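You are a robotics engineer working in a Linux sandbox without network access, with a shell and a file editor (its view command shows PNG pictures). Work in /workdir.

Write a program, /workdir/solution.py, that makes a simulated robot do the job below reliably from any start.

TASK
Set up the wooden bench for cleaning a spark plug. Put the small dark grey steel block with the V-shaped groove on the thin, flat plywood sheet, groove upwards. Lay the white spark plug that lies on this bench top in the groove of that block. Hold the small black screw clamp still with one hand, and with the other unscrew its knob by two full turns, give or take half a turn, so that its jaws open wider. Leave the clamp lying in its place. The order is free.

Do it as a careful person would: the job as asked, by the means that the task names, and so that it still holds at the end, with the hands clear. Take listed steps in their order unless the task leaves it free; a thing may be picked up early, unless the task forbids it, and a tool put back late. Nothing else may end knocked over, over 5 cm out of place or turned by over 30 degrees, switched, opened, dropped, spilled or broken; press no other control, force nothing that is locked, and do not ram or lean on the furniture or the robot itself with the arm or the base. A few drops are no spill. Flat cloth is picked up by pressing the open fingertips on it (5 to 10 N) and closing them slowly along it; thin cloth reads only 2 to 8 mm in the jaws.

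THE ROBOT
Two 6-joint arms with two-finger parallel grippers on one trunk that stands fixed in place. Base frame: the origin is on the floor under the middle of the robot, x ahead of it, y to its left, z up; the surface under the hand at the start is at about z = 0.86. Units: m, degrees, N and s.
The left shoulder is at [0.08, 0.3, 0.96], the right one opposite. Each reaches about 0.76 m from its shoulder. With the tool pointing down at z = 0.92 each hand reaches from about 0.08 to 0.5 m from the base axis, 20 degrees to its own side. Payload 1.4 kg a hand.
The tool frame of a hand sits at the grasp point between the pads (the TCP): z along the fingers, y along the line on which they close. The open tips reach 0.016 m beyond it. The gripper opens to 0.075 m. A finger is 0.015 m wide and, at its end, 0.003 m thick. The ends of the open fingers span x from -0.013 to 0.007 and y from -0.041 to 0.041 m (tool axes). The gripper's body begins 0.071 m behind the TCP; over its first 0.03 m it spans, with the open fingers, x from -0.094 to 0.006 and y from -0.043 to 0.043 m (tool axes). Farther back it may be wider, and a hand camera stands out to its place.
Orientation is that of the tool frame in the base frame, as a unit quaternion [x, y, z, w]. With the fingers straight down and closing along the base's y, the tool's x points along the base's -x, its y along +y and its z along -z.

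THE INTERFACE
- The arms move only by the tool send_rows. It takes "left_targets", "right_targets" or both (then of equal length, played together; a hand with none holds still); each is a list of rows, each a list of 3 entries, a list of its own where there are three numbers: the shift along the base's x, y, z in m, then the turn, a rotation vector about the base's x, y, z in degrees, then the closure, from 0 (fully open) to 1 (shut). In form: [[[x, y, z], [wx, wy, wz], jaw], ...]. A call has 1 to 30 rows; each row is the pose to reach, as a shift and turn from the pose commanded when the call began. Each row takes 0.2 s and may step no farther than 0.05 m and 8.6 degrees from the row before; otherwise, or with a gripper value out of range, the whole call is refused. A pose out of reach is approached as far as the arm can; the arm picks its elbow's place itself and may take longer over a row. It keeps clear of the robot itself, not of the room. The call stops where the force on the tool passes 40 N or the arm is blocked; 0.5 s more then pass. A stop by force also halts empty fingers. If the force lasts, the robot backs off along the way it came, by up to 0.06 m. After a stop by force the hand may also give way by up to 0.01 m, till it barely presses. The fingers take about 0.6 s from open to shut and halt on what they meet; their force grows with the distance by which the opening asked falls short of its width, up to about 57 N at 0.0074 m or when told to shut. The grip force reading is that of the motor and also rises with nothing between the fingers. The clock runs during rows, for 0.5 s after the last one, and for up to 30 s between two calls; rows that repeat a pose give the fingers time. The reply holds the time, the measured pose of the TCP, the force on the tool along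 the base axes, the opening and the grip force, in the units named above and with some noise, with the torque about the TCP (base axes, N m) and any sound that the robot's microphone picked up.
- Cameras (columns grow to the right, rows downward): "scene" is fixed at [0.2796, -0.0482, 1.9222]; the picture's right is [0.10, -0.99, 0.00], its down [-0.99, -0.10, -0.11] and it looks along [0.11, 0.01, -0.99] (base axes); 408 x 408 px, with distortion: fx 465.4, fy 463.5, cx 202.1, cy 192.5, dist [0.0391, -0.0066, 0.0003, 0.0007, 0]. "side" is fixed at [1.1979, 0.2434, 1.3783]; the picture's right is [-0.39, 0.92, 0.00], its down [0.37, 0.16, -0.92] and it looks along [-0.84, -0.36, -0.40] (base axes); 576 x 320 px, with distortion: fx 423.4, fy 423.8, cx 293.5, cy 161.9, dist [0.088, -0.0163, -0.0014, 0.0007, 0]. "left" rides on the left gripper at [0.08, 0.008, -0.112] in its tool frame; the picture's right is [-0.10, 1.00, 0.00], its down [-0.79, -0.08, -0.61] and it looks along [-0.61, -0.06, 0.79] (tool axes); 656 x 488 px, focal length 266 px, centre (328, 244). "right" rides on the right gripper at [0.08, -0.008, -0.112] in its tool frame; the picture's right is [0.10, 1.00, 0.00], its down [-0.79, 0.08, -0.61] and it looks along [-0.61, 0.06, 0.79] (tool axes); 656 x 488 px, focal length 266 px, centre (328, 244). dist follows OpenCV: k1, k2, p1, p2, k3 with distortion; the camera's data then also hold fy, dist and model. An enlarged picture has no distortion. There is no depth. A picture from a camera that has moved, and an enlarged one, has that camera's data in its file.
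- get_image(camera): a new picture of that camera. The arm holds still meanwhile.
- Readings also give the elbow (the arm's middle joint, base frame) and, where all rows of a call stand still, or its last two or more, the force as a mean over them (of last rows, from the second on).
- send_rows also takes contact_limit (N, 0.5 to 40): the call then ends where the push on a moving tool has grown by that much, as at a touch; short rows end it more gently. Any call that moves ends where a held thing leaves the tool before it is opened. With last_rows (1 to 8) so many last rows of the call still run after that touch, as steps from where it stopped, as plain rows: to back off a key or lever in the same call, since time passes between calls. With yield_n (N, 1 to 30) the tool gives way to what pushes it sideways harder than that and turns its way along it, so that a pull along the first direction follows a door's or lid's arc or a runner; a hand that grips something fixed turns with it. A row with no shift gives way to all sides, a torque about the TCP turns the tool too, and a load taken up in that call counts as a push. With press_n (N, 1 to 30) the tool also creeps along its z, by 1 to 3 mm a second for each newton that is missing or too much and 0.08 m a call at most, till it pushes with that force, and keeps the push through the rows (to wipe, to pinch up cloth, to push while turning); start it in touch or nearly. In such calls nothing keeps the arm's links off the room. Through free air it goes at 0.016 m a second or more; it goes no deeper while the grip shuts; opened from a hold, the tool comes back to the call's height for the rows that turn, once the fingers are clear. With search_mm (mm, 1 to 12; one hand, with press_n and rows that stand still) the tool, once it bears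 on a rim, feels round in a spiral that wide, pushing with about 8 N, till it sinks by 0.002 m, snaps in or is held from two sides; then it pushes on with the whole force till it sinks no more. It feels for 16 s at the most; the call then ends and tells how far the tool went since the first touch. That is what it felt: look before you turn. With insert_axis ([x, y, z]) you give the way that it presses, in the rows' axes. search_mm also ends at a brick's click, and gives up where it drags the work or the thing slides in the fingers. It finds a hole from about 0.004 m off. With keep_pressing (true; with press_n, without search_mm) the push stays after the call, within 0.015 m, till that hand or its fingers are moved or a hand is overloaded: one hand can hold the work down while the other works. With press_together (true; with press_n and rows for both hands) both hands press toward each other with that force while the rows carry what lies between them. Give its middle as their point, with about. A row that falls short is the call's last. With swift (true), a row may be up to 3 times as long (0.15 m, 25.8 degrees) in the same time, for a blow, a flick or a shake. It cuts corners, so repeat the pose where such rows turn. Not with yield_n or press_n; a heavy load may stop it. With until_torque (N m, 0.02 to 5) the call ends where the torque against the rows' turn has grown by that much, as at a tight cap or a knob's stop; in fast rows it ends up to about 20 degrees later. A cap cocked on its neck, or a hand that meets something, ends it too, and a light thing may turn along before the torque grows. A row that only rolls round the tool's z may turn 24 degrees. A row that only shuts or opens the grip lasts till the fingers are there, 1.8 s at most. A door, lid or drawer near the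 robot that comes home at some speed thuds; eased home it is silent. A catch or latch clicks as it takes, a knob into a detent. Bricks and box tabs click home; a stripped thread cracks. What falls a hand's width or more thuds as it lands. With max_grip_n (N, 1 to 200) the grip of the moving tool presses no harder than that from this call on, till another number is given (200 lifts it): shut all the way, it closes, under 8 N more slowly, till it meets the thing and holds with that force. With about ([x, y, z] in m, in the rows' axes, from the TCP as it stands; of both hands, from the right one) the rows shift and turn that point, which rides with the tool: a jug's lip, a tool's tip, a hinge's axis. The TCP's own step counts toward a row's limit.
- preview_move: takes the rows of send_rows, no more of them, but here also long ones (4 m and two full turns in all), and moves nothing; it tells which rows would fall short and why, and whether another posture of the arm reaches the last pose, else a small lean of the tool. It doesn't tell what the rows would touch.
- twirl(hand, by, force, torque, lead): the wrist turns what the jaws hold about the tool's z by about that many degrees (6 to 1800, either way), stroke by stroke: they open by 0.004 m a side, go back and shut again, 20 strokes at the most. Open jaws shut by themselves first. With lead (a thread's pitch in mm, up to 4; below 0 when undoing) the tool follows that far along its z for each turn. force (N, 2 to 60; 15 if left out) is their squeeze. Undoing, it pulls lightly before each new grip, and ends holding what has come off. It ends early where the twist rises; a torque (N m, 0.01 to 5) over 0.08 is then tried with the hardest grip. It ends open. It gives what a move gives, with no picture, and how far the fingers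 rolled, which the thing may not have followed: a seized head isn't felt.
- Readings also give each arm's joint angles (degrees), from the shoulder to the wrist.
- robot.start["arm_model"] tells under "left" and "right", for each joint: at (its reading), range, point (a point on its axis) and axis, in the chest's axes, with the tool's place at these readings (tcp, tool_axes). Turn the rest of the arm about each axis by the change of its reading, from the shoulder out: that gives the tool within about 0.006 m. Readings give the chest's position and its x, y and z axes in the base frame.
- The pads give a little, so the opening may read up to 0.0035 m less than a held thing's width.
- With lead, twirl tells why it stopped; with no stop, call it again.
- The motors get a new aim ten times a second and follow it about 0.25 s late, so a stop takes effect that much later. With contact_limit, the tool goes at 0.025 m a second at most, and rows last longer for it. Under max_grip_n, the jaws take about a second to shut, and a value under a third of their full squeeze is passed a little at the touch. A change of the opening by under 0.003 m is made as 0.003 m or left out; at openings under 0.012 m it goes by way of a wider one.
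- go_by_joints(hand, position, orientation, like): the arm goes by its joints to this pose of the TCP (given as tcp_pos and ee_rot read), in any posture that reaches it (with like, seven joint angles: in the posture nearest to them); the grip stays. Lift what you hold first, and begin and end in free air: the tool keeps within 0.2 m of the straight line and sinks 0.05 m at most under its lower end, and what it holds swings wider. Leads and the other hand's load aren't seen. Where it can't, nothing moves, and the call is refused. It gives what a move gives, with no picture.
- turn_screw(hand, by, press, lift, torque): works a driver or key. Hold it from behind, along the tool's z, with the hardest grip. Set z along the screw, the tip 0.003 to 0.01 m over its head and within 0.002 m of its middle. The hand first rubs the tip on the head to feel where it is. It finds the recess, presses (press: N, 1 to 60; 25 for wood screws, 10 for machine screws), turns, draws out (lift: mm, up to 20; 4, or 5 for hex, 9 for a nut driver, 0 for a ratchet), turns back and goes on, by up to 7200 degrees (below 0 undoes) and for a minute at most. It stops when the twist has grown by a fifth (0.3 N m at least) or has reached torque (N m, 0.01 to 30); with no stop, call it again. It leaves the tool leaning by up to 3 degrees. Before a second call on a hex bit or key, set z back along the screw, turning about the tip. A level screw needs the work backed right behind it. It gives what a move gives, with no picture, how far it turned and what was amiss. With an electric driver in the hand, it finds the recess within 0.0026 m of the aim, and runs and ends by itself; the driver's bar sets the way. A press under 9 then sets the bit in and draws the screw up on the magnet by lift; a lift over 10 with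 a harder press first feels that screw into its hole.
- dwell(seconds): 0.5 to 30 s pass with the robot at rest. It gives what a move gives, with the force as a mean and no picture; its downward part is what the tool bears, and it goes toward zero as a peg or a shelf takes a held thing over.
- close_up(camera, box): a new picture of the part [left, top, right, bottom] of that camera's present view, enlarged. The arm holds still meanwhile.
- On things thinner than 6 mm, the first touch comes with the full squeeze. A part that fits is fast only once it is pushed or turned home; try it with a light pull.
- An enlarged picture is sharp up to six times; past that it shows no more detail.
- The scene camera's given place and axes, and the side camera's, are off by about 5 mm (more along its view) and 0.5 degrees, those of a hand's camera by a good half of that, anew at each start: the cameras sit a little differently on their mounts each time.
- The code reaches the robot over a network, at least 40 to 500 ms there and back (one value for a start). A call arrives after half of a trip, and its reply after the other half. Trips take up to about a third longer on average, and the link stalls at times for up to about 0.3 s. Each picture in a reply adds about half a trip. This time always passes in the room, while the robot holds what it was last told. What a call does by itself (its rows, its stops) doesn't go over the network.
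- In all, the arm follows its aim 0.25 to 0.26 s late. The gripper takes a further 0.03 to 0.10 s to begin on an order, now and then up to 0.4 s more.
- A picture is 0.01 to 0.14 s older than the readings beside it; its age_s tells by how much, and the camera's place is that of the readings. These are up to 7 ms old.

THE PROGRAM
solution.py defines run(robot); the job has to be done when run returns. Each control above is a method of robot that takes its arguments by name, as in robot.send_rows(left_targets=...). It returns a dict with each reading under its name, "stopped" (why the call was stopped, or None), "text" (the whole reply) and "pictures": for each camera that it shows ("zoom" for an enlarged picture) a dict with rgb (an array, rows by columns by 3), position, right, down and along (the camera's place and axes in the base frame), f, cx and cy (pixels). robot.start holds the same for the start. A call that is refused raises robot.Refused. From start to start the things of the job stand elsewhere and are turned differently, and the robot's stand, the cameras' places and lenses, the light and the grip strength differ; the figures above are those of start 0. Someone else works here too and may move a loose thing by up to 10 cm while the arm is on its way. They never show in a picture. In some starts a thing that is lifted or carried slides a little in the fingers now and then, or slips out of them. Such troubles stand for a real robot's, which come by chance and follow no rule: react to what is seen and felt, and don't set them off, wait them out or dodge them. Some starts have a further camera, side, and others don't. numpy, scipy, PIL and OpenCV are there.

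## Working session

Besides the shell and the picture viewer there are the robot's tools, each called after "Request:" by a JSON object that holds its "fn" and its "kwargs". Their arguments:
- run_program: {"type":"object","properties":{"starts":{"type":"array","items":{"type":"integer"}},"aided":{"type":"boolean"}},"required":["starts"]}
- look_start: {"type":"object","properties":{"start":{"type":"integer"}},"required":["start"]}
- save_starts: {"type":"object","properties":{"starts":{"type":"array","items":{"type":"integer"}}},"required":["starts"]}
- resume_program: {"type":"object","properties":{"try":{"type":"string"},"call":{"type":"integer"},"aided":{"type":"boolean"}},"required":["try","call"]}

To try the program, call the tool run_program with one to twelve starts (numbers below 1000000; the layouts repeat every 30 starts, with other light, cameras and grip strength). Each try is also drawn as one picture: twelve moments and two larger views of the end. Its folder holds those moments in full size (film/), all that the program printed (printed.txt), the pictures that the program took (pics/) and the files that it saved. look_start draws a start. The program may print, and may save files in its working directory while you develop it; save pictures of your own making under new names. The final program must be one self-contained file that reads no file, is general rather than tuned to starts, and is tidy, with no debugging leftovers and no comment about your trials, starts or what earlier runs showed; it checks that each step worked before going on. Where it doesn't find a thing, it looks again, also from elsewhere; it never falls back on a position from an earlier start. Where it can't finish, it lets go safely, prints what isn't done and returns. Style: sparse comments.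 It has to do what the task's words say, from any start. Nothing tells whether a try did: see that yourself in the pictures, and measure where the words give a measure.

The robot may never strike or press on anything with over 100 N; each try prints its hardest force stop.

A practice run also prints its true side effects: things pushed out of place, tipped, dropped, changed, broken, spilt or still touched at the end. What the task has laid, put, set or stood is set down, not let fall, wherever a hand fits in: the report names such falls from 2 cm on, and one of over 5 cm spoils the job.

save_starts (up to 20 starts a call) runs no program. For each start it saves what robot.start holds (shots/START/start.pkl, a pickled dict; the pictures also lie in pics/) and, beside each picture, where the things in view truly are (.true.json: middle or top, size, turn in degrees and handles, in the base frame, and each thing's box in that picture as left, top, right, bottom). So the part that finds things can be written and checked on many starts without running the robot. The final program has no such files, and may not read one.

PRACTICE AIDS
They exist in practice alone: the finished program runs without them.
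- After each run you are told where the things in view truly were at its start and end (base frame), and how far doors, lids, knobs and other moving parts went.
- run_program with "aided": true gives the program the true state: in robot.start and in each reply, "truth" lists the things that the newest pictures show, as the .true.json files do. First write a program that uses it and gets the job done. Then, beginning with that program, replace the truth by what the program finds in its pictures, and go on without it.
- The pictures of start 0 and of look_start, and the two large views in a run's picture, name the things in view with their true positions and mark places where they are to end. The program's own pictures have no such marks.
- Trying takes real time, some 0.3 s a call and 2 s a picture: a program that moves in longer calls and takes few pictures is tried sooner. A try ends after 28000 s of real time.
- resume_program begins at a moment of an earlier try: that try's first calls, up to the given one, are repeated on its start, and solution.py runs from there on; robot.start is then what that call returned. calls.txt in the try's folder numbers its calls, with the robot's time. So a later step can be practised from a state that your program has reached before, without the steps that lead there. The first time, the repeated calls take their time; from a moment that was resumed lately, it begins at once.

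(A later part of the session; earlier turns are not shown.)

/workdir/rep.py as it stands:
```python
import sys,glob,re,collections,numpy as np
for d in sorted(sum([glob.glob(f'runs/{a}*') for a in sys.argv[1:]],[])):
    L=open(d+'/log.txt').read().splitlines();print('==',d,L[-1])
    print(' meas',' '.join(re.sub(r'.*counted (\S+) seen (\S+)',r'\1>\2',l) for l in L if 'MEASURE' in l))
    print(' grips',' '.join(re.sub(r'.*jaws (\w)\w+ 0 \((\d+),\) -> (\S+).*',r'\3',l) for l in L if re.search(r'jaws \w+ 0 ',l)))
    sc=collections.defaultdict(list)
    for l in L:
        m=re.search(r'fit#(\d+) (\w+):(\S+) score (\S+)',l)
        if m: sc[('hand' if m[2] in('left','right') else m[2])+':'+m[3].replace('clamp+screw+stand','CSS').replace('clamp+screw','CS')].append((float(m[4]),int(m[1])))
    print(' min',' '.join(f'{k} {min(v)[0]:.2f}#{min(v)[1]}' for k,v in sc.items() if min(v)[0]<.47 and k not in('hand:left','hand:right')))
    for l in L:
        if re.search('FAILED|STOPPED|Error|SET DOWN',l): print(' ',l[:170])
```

```bash
cd /workdir; ls; wc -l src/*.py; python rep.py 024 | head -150
```

```text
__pycache__
build.sh
cal.pkl
cases
cs.py
dev.py
dev_tail.py
ed.py
exp_main.py
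exp_settle.py
kin.py
lst.py
ortho.py
pics
rect.py
rep.py
rq.py
runs
sheet.py
shots
solution.py
src
src_017
src_019
src_020
start0
t1.py
t10.py
t11.py
t12.py
t13.py
t14.py
t15.py
t16.py
t17.py
t18.py
t19.py
t2.py
t20.py
t21.py
t22.py
t23.py
t24.py
t25.py
t26.py
t27.py
t28.py
t3.py
t30.py
t4.py
t5.py
t6.py
t7.py
t8.py
t9.py
v
   94 src/a_geom.py
  117 src/b_shapes.py
  241 src/c_vision.py
   78 src/d_chain.py
  182 src/e_belief.py
  120 src/f_room.py
  124 src/g_arm.py
  160 src/h_eyes.py
  119 src/i_bench.py
  125 src/j_clamp.py
  161 src/k_plan.py
  168 src/l_carry.py
   28 src/z_run.py
 1717 total
== runs/024_start60 [231 t550] cpu 41.180978419
 meas 0.00>0.00 3.30>3.01 6.00>6.03 6.03>5.99 5.99>6.09
 grips 17.7 16.1 16.1 15.9 16.1 15.9 16.1 16.1 16.1 16.1 15.9 16.1 15.9 16.1 15.9 15.9 16.1 15.9 21.9 20.0
 min scene:block 0.05#27 hand:block 0.19#25
  [154 t394] FAILED the block is not where it was
  [184 t471] SET DOWN block (446.4,-280.3,866.0 h-4.1 t0.2) in hand [-2.64  0.08  1.75] [ 0.1  -2.19 -0.12] width 0.0219
  [210 t525] SET DOWN plug (454.2,-281.1,894.4 h175.0 t0.2) in hand [-2.57 -0.03 -2.02] [-0.33 -0.79 -0.12] width 0.02
== runs/024_start72 [248 t563] cpu 36.798893377
 meas 0.00>0.00 3.30>3.00 6.00>5.84 5.84>5.96 5.96>6.06
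 grips 17.8 16.1 16.1 15.8 16.1 15.9 16.1 16.1 15.8 16.1 15.8 16.1 15.9 16.1 15.9 16.1 16.1 15.9 21.9 20.1 19.9
 min 
  [178 t432] SET DOWN block (604.4,-250.0,866.0 h9.8 t0.1) in hand [-0.65  0.12 -2.55] [-0.13  2.36 -0.24] width 0.0219
  [201 t478] STOPPED stopped in row 7 (right hand): the held thing left the tool; the commanded pose is now the measured one
  [201 t478] FAILED the right arm was stopped: stopped in row 7 (right hand): the held thing left the tool; the commanded pose is now the measured one
  [231 t544] SET DOWN plug (615.2,-246.8,894.4 h-170.2 t0.1) in hand [ 1.19  0.02 -1.29] [ 0.23 -0.29 -0.07] width 0.0199
== runs/024_start74 [229 t527] cpu 43.202236652
 meas 0.00>0.00 3.30>3.27 6.00>5.89 5.89>5.84 5.84>5.85
 grips 17.6 16.0 16.0 16.0 16.0 16.0 16.0 16.0 16.0 16.0 16.0 16.0 16.0 16.0 16.0 16.0 16.0 16.0 22.0 20.0
 min scene:block 0.09#29 hand:block 0.09#27
  [147 t367] FAILED the block is not where it was
  [180 t446] SET DOWN block (576.1,-311.6,866.0 h-2.7 t0.0) in hand [-0.63  0.05 -2.08] [-0.62  1.47 -0.23] width 0.022
  [208 t503] SET DOWN plug (566.5,-309.1,894.5 h-2.9 t0.1) in hand [-0.93 -0.1  -0.24] [-0.25 -0.53  0.16] width 0.02
== runs/024_start75 [209 t449] cpu 35.024319405
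 meas 0.00>0.00 3.30>3.28 6.00>5.75 5.75>5.85 5.85>5.87
 grips 17.8 16.0 16.3 15.9 16.3 16.1 16.3 16.1 15.9 16.3 15.9 16.1 16.3 16.0 16.0 16.3 15.9 16.0 21.8 19.2
 min 
  [164 t382] SET DOWN block (546.5,-365.7,866.1 h168.9 t0.1) in hand [-1.76  0.19  0.6 ] [-0.22  2.18 -0.15] width 0.0218
  [187 t425] SET DOWN plug (536.2,-363.5,894.5 h-11.2 t15.0) in hand [ 0.08  0.04 -0.06] [0.37 0.34 0.19] width 0.0192
== runs/024_start76 [279 t643] cpu 46.070245879
 meas 0.00>0.00 0.00>-0.08 3.22>3.12 6.00>5.79 5.79>5.79 5.79>5.80
 grips 17.7 18.0 15.9 16.2 15.9 15.9 15.9 15.9 15.9 15.9 16.2 15.9 16.2 15.9 15.9 15.9 15.9 15.9 15.9 49.8 20.1 19.8
 min hand:CSS 0.37#11
  [27 t68] FAILED the clamp is not where it was
  [203 t500] SET DOWN block (527.3,-238.7,865.8 h52.3 t0.2) in hand [-2.77 -0.05 -1.57] [-0.31  0.09 -0.22] width 0.0498
  [230 t559] SET DOWN plug (490.9,40.0,869.0 h180.0 t0.0) in hand [1.69 0.03 0.44] [ 0.21  0.38 -0.27] width 0.0201
  [258 t617] SET DOWN plug (532.7,-226.8,894.2 h-127.6 t0.2) in hand [ 2.51 -0.09  1.19] [ 0.05 -0.32  0.06] width 0.0198
== runs/024_start77 [236 t518] cpu 42.783613514
 meas 0.00>0.00 3.30>2.83 6.00>5.94 5.94>6.06 6.06>6.11
 grips 17.8 15.9 16.3 15.9 15.9 16.3 15.9 15.9 15.9 15.9 16.3 15.9 15.9 16.3 15.9 15.9 15.9 15.9 16.3 21.8 20.0
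 min scene:block 0.05#29 hand:block 0.05#27
  [154 t365] FAILED the block is not where it was
  [188 t439] SET DOWN block (508.0,-107.7,866.0 h-12.7 t0.2) in hand [-0.04  0.06 -1.17] [-0.39  2.17  0.02] width 0.0218
  [217 t496] SET DOWN plug (517.6,-106.4,894.6 h167.8 t0.3) in hand [ 0.6   0.02 -0.74] [-0.24 -0.04 -0.16] width 0.02
== runs/024_start78 [247 t573] cpu 43.741205392
 meas 0.00>0.00 3.30>3.13 4.93>5.26 6.00>5.98 5.98>6.00 6.00>6.07
 grips 17.9 16.0 16.0 16.0 16.0 16.0 16.0 16.0 16.0 16.0 16.0 16.0 16.0 16.0 16.3 16.0 17.9 16.0 16.0 49.8 19.8
 min 
  [111 t278] STOPPED stopped in row 15 (right hand): the force on the tool passed its limit at 40 N (the readings are from after the stop); the commanded pose is now the me
  [111 t278] FAILED the left arm was stopped: stopped in row 15 (right hand): the force on the tool passed its limit at 40 N (the readings are from after the stop); the com
  [201 t492] SET DOWN block (441.1,-173.3,866.0 h126.2 t0.0) in hand [-0.55 -0.04 -0.39] [-0.48 -0.63 -0.13] width 0.0498
  [227 t548] SET DOWN plug (445.6,-180.2,894.6 h126.6 t0.1) in hand [ 0.47 -0.01 -0.88] [ 0.4  -0.37  0.32] width 0.0198
== runs/024_start79 [257 t644] cpu 49.055078629
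 meas 0.00>0.00 3.30>3.28 6.00>5.88 5.88>5.89 5.89>6.02
 grips 17.9 16.0 16.3 16.0 16.1 16.0 16.0 16.0 16.0 16.1 16.0 16.1 16.1 16.0 16.3 16.1 15.8 16.0 50.0 50.0 19.9
 min scene:block 0.11#36 hand:block 0.05#34
  [154 t416] STOPPED stopped in row 8 (right hand): the held thing left the tool; the commanded pose is now the measured one
  [154 t416] FAILED the right arm was stopped: stopped in row 8 (right hand): the held thing left the tool; the commanded pose is now the measured one
  [172 t463] FAILED the block is not where it was
  [204 t543] SET DOWN block (499.2,-133.0,866.0 h125.1 t0.0) in hand [-0.22 -0.02 -0.03] [-0.18 -0.04 -0.14] width 0.05
  [233 t609] SET DOWN plug (505.0,-140.4,894.6 h124.7 t0.1) in hand [-1.23  0.03 -1.31] [-0.03 -0.81  0.05] width 0.0199
== runs/024_start80 [231 t494] cpu 36.37330737
 meas 0.00>0.00 3.30>3.16 6.00>5.80 5.80>5.98 5.98>6.02
 grips 17.7 15.9 16.2 15.9 16.2 15.9 15.9 16.2 15.9 16.2 15.9 15.9 16.2 15.9 15.9 16.2 15.9 15.9 21.9 20.1
 min 
  [186 t425] SET DOWN block (499.9,-360.6,866.0 h-8.6 t0.2) in hand [-2.94 -0.   -3.  ] [ 0.27 -0.95 -0.08] width 0.0219
  [211 t473] SET DOWN plug (489.8,-358.6,894.5 h-9.0 t0.2) in hand [-0.78 -0.02 -1.63] [ 0.08 -0.42  0.03] width 0.0201
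== runs/024_start81 [234 t514] cpu 41.97115093
 meas 0.00>0.00 3.30>3.20 6.00>5.83 5.83>5.84 5.84>6.02
 grips 17.9 16.1 16.1 15.8 16.1 16.0 16.0 16.0 16.0 16.3 16.1 16.3 16.0 16.0 16.1 16.0 16.1 16.0 49.8 20.1
 min hand:CSS 0.45#8 scene:block 0.43#22 scene:plug 0.13#42 hand:plug 0.04#39
  [169 t390] SET DOWN block (451.7,-112.9,866.0 h123.0 t0.0) in hand [-1.37  0.02  0.41] [-0.29 -0.11 -0.11] width 0.0498
  [186 t425] FAILED the plug is not where it was
  [217 t495] SET DOWN plug (443.7,-105.6,894.6 h-56.9 t0.3) in hand [-1.34 -0.01 -1.46] [0.04 0.83 0.17] width 0.0199
== runs/024_start82 [281 t630] cpu 51.07579476
 meas 0.00>0.00 2.57>2.51 5.81>5.69 5.69>5.67 5.67>5.91
 grips 17.8 16.0 16.1 15.8 16.1 16.0 16.0 16.0 17.9 16.1 16.1 15.8 16.0 16.0 16.0 16.0 15.8 16.1 21.8 19.7 19.7
 min hand:CSS 0.45#8 scene:block 0.11#34 hand:block 0.09#35
  [69 t165] STOPPED stopped in row 2 (left hand): the force on the tool passed its limit at 40 N (the readings are from after the stop); the commanded pose is now the measu
  [69 t165] FAILED the left arm was stopped: stopped in row 2 (left hand): the force on the tool passed its limit at 40 N (the readings are from after the stop); the comman
  [176 t426] FAILED the block is not where it was
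  [207 t495] SET DOWN block (458.2,-130.9,865.9 h135.2 t0.0) in hand [-9.23 -0.1  -9.99] [-2.24  0.26  0.1 ] width 0.0218
  [234 t552] STOPPED stopped in row 7 (left hand): the held thing left the tool; the commanded pose is now the measured one
  [234 t552] FAILED the left arm was stopped: stopped in row 7 (left hand): the held thing left the tool; the commanded pose is now the measured one
  [261 t606] SET DOWN plug (455.8,-126.8,894.5 h-44.8 t0.3) in hand [-1.17  0.05 -1.03] [ 0.34 -0.86  0.05] width 0.0197
== runs/024_start83 [332 t754] cpu 54.345347123
 meas 0.00>0.00 3.30>3.11 6.00>5.85 5.85>5.84 5.84>6.62
 grips 17.7 16.1 16.1 15.9 16.1 16.1 16.1 16.1 15.9 16.1 16.1 16.1 16.1 15.9 16.1 16.1 15.9 16.1 21.9 0.0 19.1 19.8 19.8 20.0
 min scene:plug 0.11#41 hand:plug 0.14#42
  [172 t428] SET DOWN block (535.2,-275.8,866.0 h6.8 t0.0) in hand [-0.17  0.25 -2.55] [-0.16  2.19  0.05] width 0.0219
  [196 t477] FAILED the plug is not in the jaws
  [228 t552] STOPPED stopped in row 7 (right hand): the held thing left the tool; the commanded pose is now the measured one
  [228 t552] FAILED the right arm was stopped: stopped in row 7 (right hand): the held thing left the tool; the commanded pose is now the measured one
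  [254 t612] STOPPED stopped in row 15 (right hand): the held thing left the tool; the commanded pose is now the measured one
  [254 t612] FAILED the right arm was stopped: stopped in row 15 (right hand): the held thing left the tool; the commanded pose is now the measured one
  [281 t670] STOPPED stopped in row 6 (right hand): the held thing left the tool; the commanded pose is now the measured one
  [281 t670] FAILED the right arm was stopped: stopped in row 6 (right hand): the held thing left the tool; the commanded pose is now the measured one
  [313 t731] SET DOWN plug (544.6,-276.7,894.4 h-173.7 t0.1) in hand [ 0.06 -0.01 -1.45] [-0.25  0.08 -0.16] width 0.02
```

```bash
cd /workdir; cat src/a_geom.py src/b_shapes.py src/c_vision.py
```

```text
"""Set a bench up for cleaning a spark plug: V-block onto the plywood, plug into its groove,
and the screw clamp opened by two turns."""
import itertools
from contextlib import suppress
from typing import NamedTuple

import cv2
import numpy as np
from scipy.spatial import ConvexHull
from scipy.spatial.transform import Rotation

MM = 0.001
UP = np.array([0.0, 0.0, 1.0])


class Failed(Exception):
    """A step could not be done."""


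# ---------------------------------------------------------------- poses (4 x 4 matrices)

def unit(v):
    v = np.asarray(v, float)
    return v / np.maximum(np.linalg.norm(v, axis=-1, keepdims=True), 1e-12)


def pose(position=(0, 0, 0), rotation=None):
    T = np.eye(4)
    T[:3, 3] = position
    if rotation is not None:
        T[:3, :3] = rotation
    return T


def turn(rotvec):
    return cv2.Rodrigues(np.asarray(rotvec, float))[0]


def rotvec(R):
    return Rotation.from_matrix(R[:3, :3]).as_rotvec()


def spin(axis, degrees):
    return pose(rotation=turn(np.eye(3)['xyz'.index(axis)] * np.radians(degrees)))


def shift(x=0.0, y=0.0, z=0.0):
    return pose((x, y, z))


def inverse(T):
    return pose(-T[:3, :3].T @ T[:3, 3], T[:3, :3].T)


def apply(T, points):
    return np.asarray(points) @ T[:3, :3].T + T[:3, 3]


def nudged(T, step):
    """T shifted by step[:3] and turned about its own origin by step[3:], both in the outer axes."""
    return pose(T[:3, 3] + step[:3], turn(step[3:]) @ T[:3, :3])


def difference(A, B):
    """The step that nudges B to A."""
    return np.r_[A[:3, 3] - B[:3, 3], rotvec(A[:3, :3] @ B[:3, :3].T)]


def all_nudged(poses, steps):
    return [nudged(T, step) for T, step in zip(poses, steps.reshape(-1, 6))]


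def differences(these, those):
    return np.concatenate([difference(A, B) for A, B in zip(these, those)])


def distance(A, B):
    """Metres and degrees between two poses."""
    step = difference(A, B)
    return np.linalg.norm(step[:3]), np.degrees(np.linalg.norm(step[3:]))


def heading(T):
    return np.degrees(np.arctan2(T[1, 0], T[0, 0]))


def tilt(T):
    return np.degrees(np.arccos(np.clip(T[2, 2], -1, 1)))


def skew(v):
    return np.array([[0, -v[2], v[1]], [v[2], 0, -v[0]], [-v[1], v[0], 0]])


# ---------------------------------------------------------------- shapes (drawn in mm)

DARK, WHITE, SHINY, STEEL = range(4)


def bevelled_box(low, high, bevel, steps=1):
    low, high = np.array(low, float), np.array(high, float)
    ways = [w for w in itertools.product(range(steps + 1), repeat=3) if sum(w) == steps]
    return np.array([np.where(side, high - bevel, low + bevel) + (2 * np.array(side) - 1) * bevel * way
                     for side in itertools.product((0, 1), repeat=3) for way in unit(ways)])


def rod(profile, sides=16, y=0.0, phase=0.0):
    """Rings of (x, radius) round an axis along x."""
    angles = np.radians(phase) + np.arange(sides) * 2 * np.pi / sides
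    return np.array([[x, y + r * np.cos(a), r * np.sin(a)] for x, r in profile for a in angles])


class Shape:
    """Convex parts (corners, tone, whether creases show) with points sampled along their edges.

    error is how far the real edges may lie from the drawn ones."""

    def __init__(self, parts, spacing=2.0, error=0.3):
        self.hulls, self.error, rows = [], error, []
        for corners, tone, creased in parts:
            hull = ConvexHull(corners)
            faces = hull.equations
            self.hulls.append(np.unique(faces.round(5), axis=0) * [1, 1, 1, MM])
            for i, neighbours in enumerate(hull.neighbors):
                for j in neighbours[neighbours > i]:
                    bend = faces[i, :3] @ faces[j, :3]
                    if bend > 0.9999:
                        continue
                    a, b = corners[np.intersect1d(hull.simplices[i], hull.simplices[j])]
                    count = max(1, round(np.linalg.norm(b - a) / spacing))
                    rows += [np.r_[(a + (b - a) * (k + 0.5) / count) * MM, unit(b - a), faces[i, :3],
                                   faces[j, :3], tone, creased and bend < 0.87] for k in range(count)]
        rows = np.array(rows)
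        for a, b in ((6, 9), (9, 6)):
            outside = rows[:, a:a + 3]
            inward = unit(outside * (outside * rows[:, b:b + 3]).sum(1, keepdims=True) - rows[:, b:b + 3])
            probes = np.c_[rows[:, :3] + 0.1 * MM * (outside + inward), np.ones(len(rows))]
            rows = rows[np.all([(probes @ hull.T).max(1) > 0 for hull in self.hulls], 0)]
        self.points, self.along, self.face_a, self.face_b = (rows[:, k:k + 3] for k in (0, 3, 6, 9))
        self.tone, self.creased = rows[:, 12].astype(int), rows[:, 13] > 0
        self.corners = np.vstack([part[0] for part in parts]) * MM

    def hit(self, eye, targets, reach=1.0):
        """Whether the rays from the eye meet the shape within reach times the way to the targets."""
        rays, met = targets - eye, np.zeros(len(targets), bool)
        for hull in self.hulls:
            gap, rate = hull[:, :3] @ eye + hull[:, 3], rays @ hull[:, :3].T
            at = -gap / np.where(np.abs(rate) < 1e-12, 1e-12, rate)
            enter = np.where(rate < 0, at, 0).max(1)
            met |= enter < np.minimum(np.where(rate >= 0, at, np.inf).min(1), reach)
        return met

    def edges(self, eye, up):
        """The edge points seen from the eye: places, outward directions, tones, and which are outline."""
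        sight = unit(eye - self.points)
        front_a, front_b = (self.face_a * sight).sum(1) > 0, (self.face_b * sight).sum(1) > 0
        keep = np.flatnonzero((front_a != front_b) | (front_a & self.creased))
        points, a, b, front_a, front_b, tone = (v[keep] for v in (self.points, self.face_a, self.face_b,
                                                                  front_a, front_b, self.tone))
        # Steel looks grey where it faces up; its other faces mirror the bench.
        grey_a, grey_b = (front & (tone == STEEL) & (face @ up > 0.5) for front, face in ((front_a, a), (front_b, b)))
        ridge = front_a & front_b & (grey_a != grey_b)
        out = unit(np.cross(self.along[keep], sight[keep]))
        away = np.where(ridge[:, None], (b - a) * np.where(grey_a, 1, -1)[:, None], a + b)
        out *= np.where((out * away).sum(1) < 0, -1, 1)[:, None]
        seen = ~self.hit(eye, points + 0.2 * MM * unit(a + b))
        outline = ridge | (front_a != front_b) & ~self.hit(eye, points + 0.7 * MM * out, np.inf)
        tone = np.where(outline, np.where((tone == STEEL) & (grey_a == grey_b), DARK, tone), SHINY)
        return points[seen], out[seen], tone[seen], outline[seen]


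BENCH_Z = 0.86
SHEET_SIZE = np.array([285, 205, 6]) * MM
BLOCK_SIZE = np.array([50, 22, 26]) * MM
STAND_SIZE = np.array([160, 75, 75]) * MM
BED_HEIGHT = 28.5 * MM
SCREW_Y, KNOB_END, PITCH = 27 * MM, -83 * MM, 3 * MM

# The block and the sheet have their origin in the middle of the foot; the groove runs along x.
BLOCK = Shape([(np.array([[x, s * y, z] for x in (-25, 25) for y, z in ((0, 0), (11, 0), (11, 26), (0, 15))]), STEEL, True)
               for s in (-1, 1)], 1.5)
SHEET = Shape([(bevelled_box((-142.5, -102.5, 0), (142.5, 102.5, 6), 0.3), WHITE, False)], 6, 1.0)
# The plug has its origin in the middle of the hexagon; x points to the terminal.
PLUG = Shape([(rod([(-26, 6.6), (-8.5, 6.6)]), DARK, False),
              (rod([(-8.5, 9.2), (-7.5, 10.4), (7.5, 10.4), (8.5, 9.2)], 6), SHINY, True),
              (rod([(8.5, 5.7), (40.5, 5.4)]), WHITE, False),
              (rod([(40.5, 2.4), (47.5, 2.4)]), SHINY, False)], 1.5)
# The clamp has its origin in the middle of the frame; the knob is at -x.
FRAME = Shape([(bevelled_box((-55, -37, -9), (55, -21, 9), 2.8), DARK, True),
               (bevelled_box((-55, -21, -9), (-39, 37, 9), 2.8), DARK, True),
               (bevelled_box((41, -21, -9), (55, 37, 9), 2.8), DARK, True),
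               (rod([(-58, 4.2), (3, 4.2)], y=27), DARK, False)])
SCREW = Shape([(rod([(-83, 7.6), (-82, 8.5), (-60, 8.5), (-59, 7.6)], y=27), DARK, False),
               (rod([(14.5, 7), (15.5, 8), (19.5, 8), (20.5, 7)], y=27), SHINY, False)], 1.0)
STAND = Shape([(bevelled_box((-80, -37.5, 0), (80, 37.5, 75), 8, 4), WHITE, False)], 4, 1.0)

# A finger's cross-sections in the tool's axes: z, least x, greatest x, thickness.
FINGER = np.array([(16, -4, 4, 2), (14, -6.8, 5.8, 2.7), (5, -12.5, 6, 4.4), (-7, -20.5, 6, 6.3), (-20, -29.5, 6, 9),
                   (-38, -43, 6.5, 14), (-55, -70, 6.5, 22), (-56, -90, 6.5, 22), (-71, -90, 6.5, 22)])


def finger_parts(width, count=len(FINGER) - 1, grown=0.0):
    return [np.array([[x, side * (width / MM / 2 + y), z + grown * (z > 15)] for z, least, most, thick in FINGER[k:k + 2]
                      for x in (least - grown, most + grown) for y in (-grown, thick + grown)])
            for side in (-1, 1) for k in range(count)]


FINGER_TIPS = Shape([(part, DARK, False) for part in finger_parts(0.075, 4)], 1.0)
HAND_BODY = [bevelled_box((-96, -48, -102), (9, 48, -69), 1), bevelled_box((-98, -32, -215), (-12, 32, -100), 8)]


# ---------------------------------------------------------------- pictures

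CONTRAST = {DARK: np.float32([0.6, 0.4, 0]), WHITE: np.float32([0, -0.3, -0.7]), STEEL: np.float32([1.2, 0, -0.8])}
# How much an edge counts even if it lacks the contrast that its tone has against wood.
LENIENCE = {DARK: 0.3, WHITE: 0.3, STEEL: 0.9}
WARMTH = np.float32([1, 0, -1])


class View:
    """A picture without distortion, and its camera's pose (x right, y down, z along)."""

    def __init__(self, picture, camera=None):
        self.f, self.centre = picture['f'], np.array([picture['cx'], picture['cy']])
        self.rgb = picture['rgb']
        if 'dist' in picture:
            lens = np.array([[self.f, 0, self.centre[0]], [0, picture['fy'], self.centre[1]], [0, 0, 1]])
            ideal = lens.copy()
            ideal[1, 1] = self.f
            self.rgb = cv2.undistort(self.rgb, lens, np.asarray(picture['dist'], float), None, ideal)
        axes = np.array([picture['right'], picture['down'], picture['along']]).T
        self.pose = pose(picture['position'], Rotation.from_matrix(axes).as_matrix())
        self.size = np.array(self.rgb.shape[1::-1])
        self.level = np.log(self.rgb.astype(np.float32) + 25)
        self.covered = np.zeros(self.rgb.shape[:2], np.uint8)
        self.camera, self.cache = camera, {}

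    def pixels(self, points):
        """Pixels of points that are given in the camera's axes."""
        return self.centre - 0.5 + self.f * points[..., :2] / np.maximum(points[..., 2:], 1e-3)

    def levelled(self, camera, middle, radius, grain):
        """What the camera at that pose shows round a point, redrawn as if it looked straight down."""
        eye, count = camera[:3, 3], int(radius / grain)
        steps = (np.arange(2 * count) + 0.5 - count) * grain
        across, down = np.meshgrid(steps, steps)
        points = apply(inverse(camera), middle + np.stack([across, -down, 0 * down], -1))
        at = self.pixels(points).astype(np.float32)
        rgb = cv2.remap(self.rgb, at[..., 0], at[..., 1], cv2.INTER_LINEAR, borderMode=cv2.BORDER_REPLICATE)
        view = View(dict(rgb=rgb, f=(eye[2] - middle[2]) / grain, position=eye,
                         cx=count + (eye[0] - middle[0]) / grain, cy=count - (eye[1] - middle[1]) / grain,
                         right=(1, 0, 0), down=(0, -1, 0), along=(0, 0, -1)))
        view.covered[~(self.shows(at.reshape(-1, 2)).reshape(across.shape) & (points[..., 2] > 0.02))] = 1
        return view

    def cover(self, corners):
        """Mark what a convex body (camera's axes) hides."""
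        corners = corners[corners[:, 2] > 0.015]
        if len(corners) >= 3:
            at = np.clip(self.pixels(corners), -20000, 20000).round().astype(np.int32)
            cv2.fillConvexPoly(self.covered, cv2.convexHull(at), 1)

    def shows(self, pixels, margin=3):
        inside = ((pixels >= margin) & (pixels < self.size - 1 - margin)).all(-1)
        u, v = np.clip(pixels, 0, self.size - 1).astype(int).T
        return inside & (self.covered[v, u] == 0)

    def slopes(self, blur):
        if blur not in self.cache:
            smooth = cv2.GaussianBlur(self.level, (0, 0), blur)
            self.cache[blur] = [cv2.Sobel(smooth, -1, 1 - k, k, scale=blur * 2.5 / 8) for k in (0, 1)]
        return self.cache[blur]

    def edges(self, shape, T, screens=()):
        """The edges of a shape at T (camera's axes), behind screens that are (shape, pose) too."""
        points, out, tones, outline = shape.edges(inverse(T)[:3, 3], (self.pose @ T)[2, :3])
        points, out = apply(T, points), out @ T[:3, :3].T
        free = points[:, 2] > 0.02
        for other, place in screens:
            back = inverse(place)
            free &= ~other.hit(back[:3, 3], apply(back, points), 1 - 1.5 * MM / max(T[2, 3], 0.05))
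        at = self.pixels(points)
        return Edges(points, at, unit(self.pixels(points + 0.1 * MM * out) - at), tones, outline, free)


class Edges(NamedTuple):
    points: np.ndarray
    pixels: np.ndarray
    normals: np.ndarray
    tones: np.ndarray
    outline: np.ndarray
    free: np.ndarray

    def only(self, keep):
        return Edges(*(values[keep] for values in self))


class Group:
    """Shapes that are fitted together, and fixed screens (shape, pose) that may hide them."""

    def __init__(self, view, shapes, screens=()):
        self.view, self.shapes, self.screens = view, shapes, list(screens)

    def edges(self, poses):
        placed = list(zip(self.shapes, poses))
        return [self.view.edges(*one, placed[:k] + placed[k + 1:] + self.screens) for k, one in enumerate(placed)]

    def outline(self, poses):
        edges = Edges(*map(np.concatenate, zip(*self.edges(poses))))
        return edges.only(edges.outline & edges.free)

    def agreement(self, poses):
        """For each shape: how well the picture shows its outline (0 to 1), and the share of it that is in sight."""
        results = []
        for whole in self.edges(poses):
            edges = whole.only(self.view.shows(whole.pixels) & whole.outline & whole.free)
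            if len(edges.points) < 10:
                results.append((0.0, 0.0))
                continue
            pixel = self.view.f * MM / edges.points[:, 2].mean()
            steps = np.linspace(-1, 1, 5) * max(0.8, 0.4 * pixel)
            strength = profiles(self.view, edges, steps, 1.0 if pixel < 3 else 1.5)[0].max(1)
            results.append((strength.mean(), len(edges.points) / whole.outline.sum()))
        return np.array(results).T

    def fit(self, poses, priors, covariance, reaches):
        """Refine the poses so that the edges meet the picture's, searching the given mm to each side.

        priors and covariance tell what is expected. Returns the poses and their covariance."""
        stiffness = known = np.linalg.inv(covariance)
        for reach in reaches:
            clues = [(slice(6 * k, 6 * k + 6), Clues(self.view, shape, T, edges, reach))
                     for k, (shape, T, edges) in enumerate(zip(self.shapes, poses, self.edges(poses)))
                     if (self.view.shows(edges.pixels) & edges.free).sum() >= 10]
            step, drawn = np.zeros(len(known)), stiffness @ differences(priors, poses)
            for soft in (0.8, 0.6, 0.45):
                known, pull = stiffness.copy(), drawn.copy()
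                for slot, clue in clues:
                    firmness, force = clue.weigh(step[slot], soft)
                    known[slot, slot] += firmness
                    pull[slot] += force
                step = np.linalg.solve(known, pull)
            poses = all_nudged(poses, step)
        return poses, np.linalg.inv(known)


def edge_strength(across, along, tone, lenient=False):
    """0 to 1: how much the slopes across and along an edge look like the rim of a part with that tone."""
    size = np.sqrt((across ** 2).mean(-1))
    clean = size ** 2 / (size ** 2 + 3 * (along ** 2).mean(-1) + 1e-8)
    if tone != SHINY:
        size = np.maximum(across @ CONTRAST[tone], lenient * LENIENCE[tone] * size)
    return clean * size / (size + 0.1)


def profiles(view, edges, steps, blur):
    """Edge strength and plain contrast at the given steps along each normal."""
    normals, tones = edges.normals, edges.tones
    where = (edges.pixels[:, None] + normals[:, None] * steps[:, None]).astype(np.float32)
    du, dv = (cv2.remap(s, where[..., 0], where[..., 1], cv2.INTER_LINEAR) for s in view.slopes(blur))
    nu, nv = normals[:, None, :1], normals[:, None, 1:]
    across, along = du * nu + dv * nv, du * nv - dv * nu
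    strength = np.zeros(across.shape[:2])
    for tone in np.unique(tones):
        strength[tones == tone] = edge_strength(across[tones == tone], along[tones == tone], tone, True)
    return strength, np.sqrt((across ** 2).sum(-1))


class Clues:
    """Where the picture has edges near those of a shape at T, and how these move with the pose."""

    def __init__(self, view, shape, T, edges, reach):
        edges = edges.only(view.shows(edges.pixels) & edges.free)
        points, normals = edges.points, edges.normals
        pixel = view.f * MM / points[:, 2].mean()
        self.width = width = max(reach * pixel, 1.2)
        steps = np.linspace(-1.6, 1.6, 25) * width
        strength, contrast = profiles(view, edges, steps, 1.0 if width < 6 else 1.5 if width < 12 else 2.5)
        before, here, after = contrast[:, :-2], contrast[:, 1:-1], contrast[:, 2:]
        self.merit = strength[:, 1:-1] * ((here >= before) & (here > after))
        self.places = steps[1:-1] + (steps[1] - steps[0]) * np.clip(
            0.5 * (before - after) / np.minimum(before - 2 * here + after, -1e-9), -0.5, 0.5)
        lever = np.c_[normals, -(normals * points[:, :2]).sum(1) / points[:, 2]] * view.f / points[:, 2:]
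        self.rate = np.c_[lever, np.cross(points - T[:3, 3], lever)]
        error = max(0.12 * width, shape.error * pixel, 0.4)
        self.trust = np.where(edges.outline, 1, 0.4) * min(0.3, 25 / len(points)) / error ** 2
        self.swell = edges.outline * max(shape.error * pixel, 0.3)

    def weigh(self, step, soft):
        """The normal equations once the pose has made that step. The whole outline may be swollen or shrunk."""
        votes = self.merit ** 2 * np.exp(-0.5 * ((self.places - (self.rate @ step)[:, None]) / (soft * self.width)) ** 2)
        total = votes.sum(1)
        weight, aim = self.trust * total / (total + 0.1), (votes * self.places).sum(1) / (total + 1e-9)
        shared = weight * self.swell
        weighed = self.rate.T * weight - np.outer(self.rate.T @ shared, shared) / (shared @ self.swell + 1)
        return weighed @ self.rate, weighed @ aim


def on_wood(view, edges):
    """The share of a small shape's outline that has warm wood outside it and a solid of its own tone inside."""
    depths, tones = np.array([2.5, -2.5, -5, -8])[:, None, None] * MM, edges.tones
    places = edges.pixels + edges.normals * view.f * depths / edges.points[:, 2:]
    use = view.shows(places.reshape(-1, 2)).reshape(4, -1).all(0) & (tones != SHINY)
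    if use.sum() < 10:
        return 0.0
    if 'wood' not in view.cache:
        view.cache['wood'] = np.percentile(view.level[view.covered == 0][::7] @ WARMTH, 75), cv2.blur(view.level, (3, 3))
    wood, smooth = view.cache['wood']
    levels = smooth[tuple(places[:, use].round().astype(int).T[::-1])]
    contrast = ((levels[:, :1] - levels[:, 1:]) * np.array([CONTRAST[tone] for tone in tones[use]])[:, None]).sum(2)
    return np.mean((levels[:, 0] @ WARMTH > 0.45 * wood) * np.clip(contrast.min(1) / 0.2, 0, 1))


def search(view, outlines, radius, count, cell=1.0):
    """Slide the outlines over the picture by radius pixels at most, in steps of cell pixels.

    Returns the best as (score, the outline's number, pixel shift)."""
    size = np.round(view.size / cell).astype(int)
    scale = size / view.size
    small = cv2.GaussianBlur(cv2.resize(view.level, tuple(size), interpolation=cv2.INTER_AREA), (0, 0), 0.7)
    du, dv = (cv2.Sobel(small, -1, 1 - k, k, scale=0.3) for k in (0, 1))
    hidden = cv2.resize(view.covered, tuple(size), interpolation=cv2.INTER_NEAREST) > 0
    span = int(min(radius / cell, size.max())) + 1
    maps, found = {}, []

    def strength(tone, way):
        if (tone, way) not in maps:
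            nu, nv = np.float32(np.cos(way * np.pi / 12)), np.float32(np.sin(way * np.pi / 12))
            plain = edge_strength(du * nu + dv * nv, du * nv - dv * nu, tone)
            wide = 0.5 * (plain + cv2.dilate(plain, np.ones((3, 3), np.uint8)))
            wide = np.where(hidden, 0.2, wide - 0.7 * cv2.blur(plain, (15, 15))).astype(np.float32)
            maps[tone, way] = np.pad(wide, 2 * span, constant_values=0.15)
        return maps[tone, way]

    for number, (_, at, normals, tones, _, _) in enumerate(outlines):
        cells = np.round((at + 0.5) * scale - 0.5).astype(int) + span
        use = np.flatnonzero(((cells >= 0) & (cells < size + 2 * span)).all(1))
        if len(use) < 10:
            continue
        use = use[np.linspace(0, len(use) - 1, min(len(use), 150)).astype(int)]
        ways = np.round(np.arctan2(normals[:, 1], normals[:, 0]) * 12 / np.pi).astype(int) % 24
        score = np.zeros((2 * span + 1, 2 * span + 1), np.float32)
        for k in use:
            u, v = cells[k]
            score += strength(tones[k], ways[k])[v:v + 2 * span + 1, u:u + 2 * span + 1]
        for _ in range(2):
            v, u = np.unravel_index(score.argmax(), score.shape)
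            found.append((score[v, u] / len(use), number, (np.array([u, v]) - span) / scale))
            score[max(0, v - 6):v + 7, max(0, u - 6):u + 7] = -np.inf
    return sorted(found, key=lambda f: -f[0])[:count]
```

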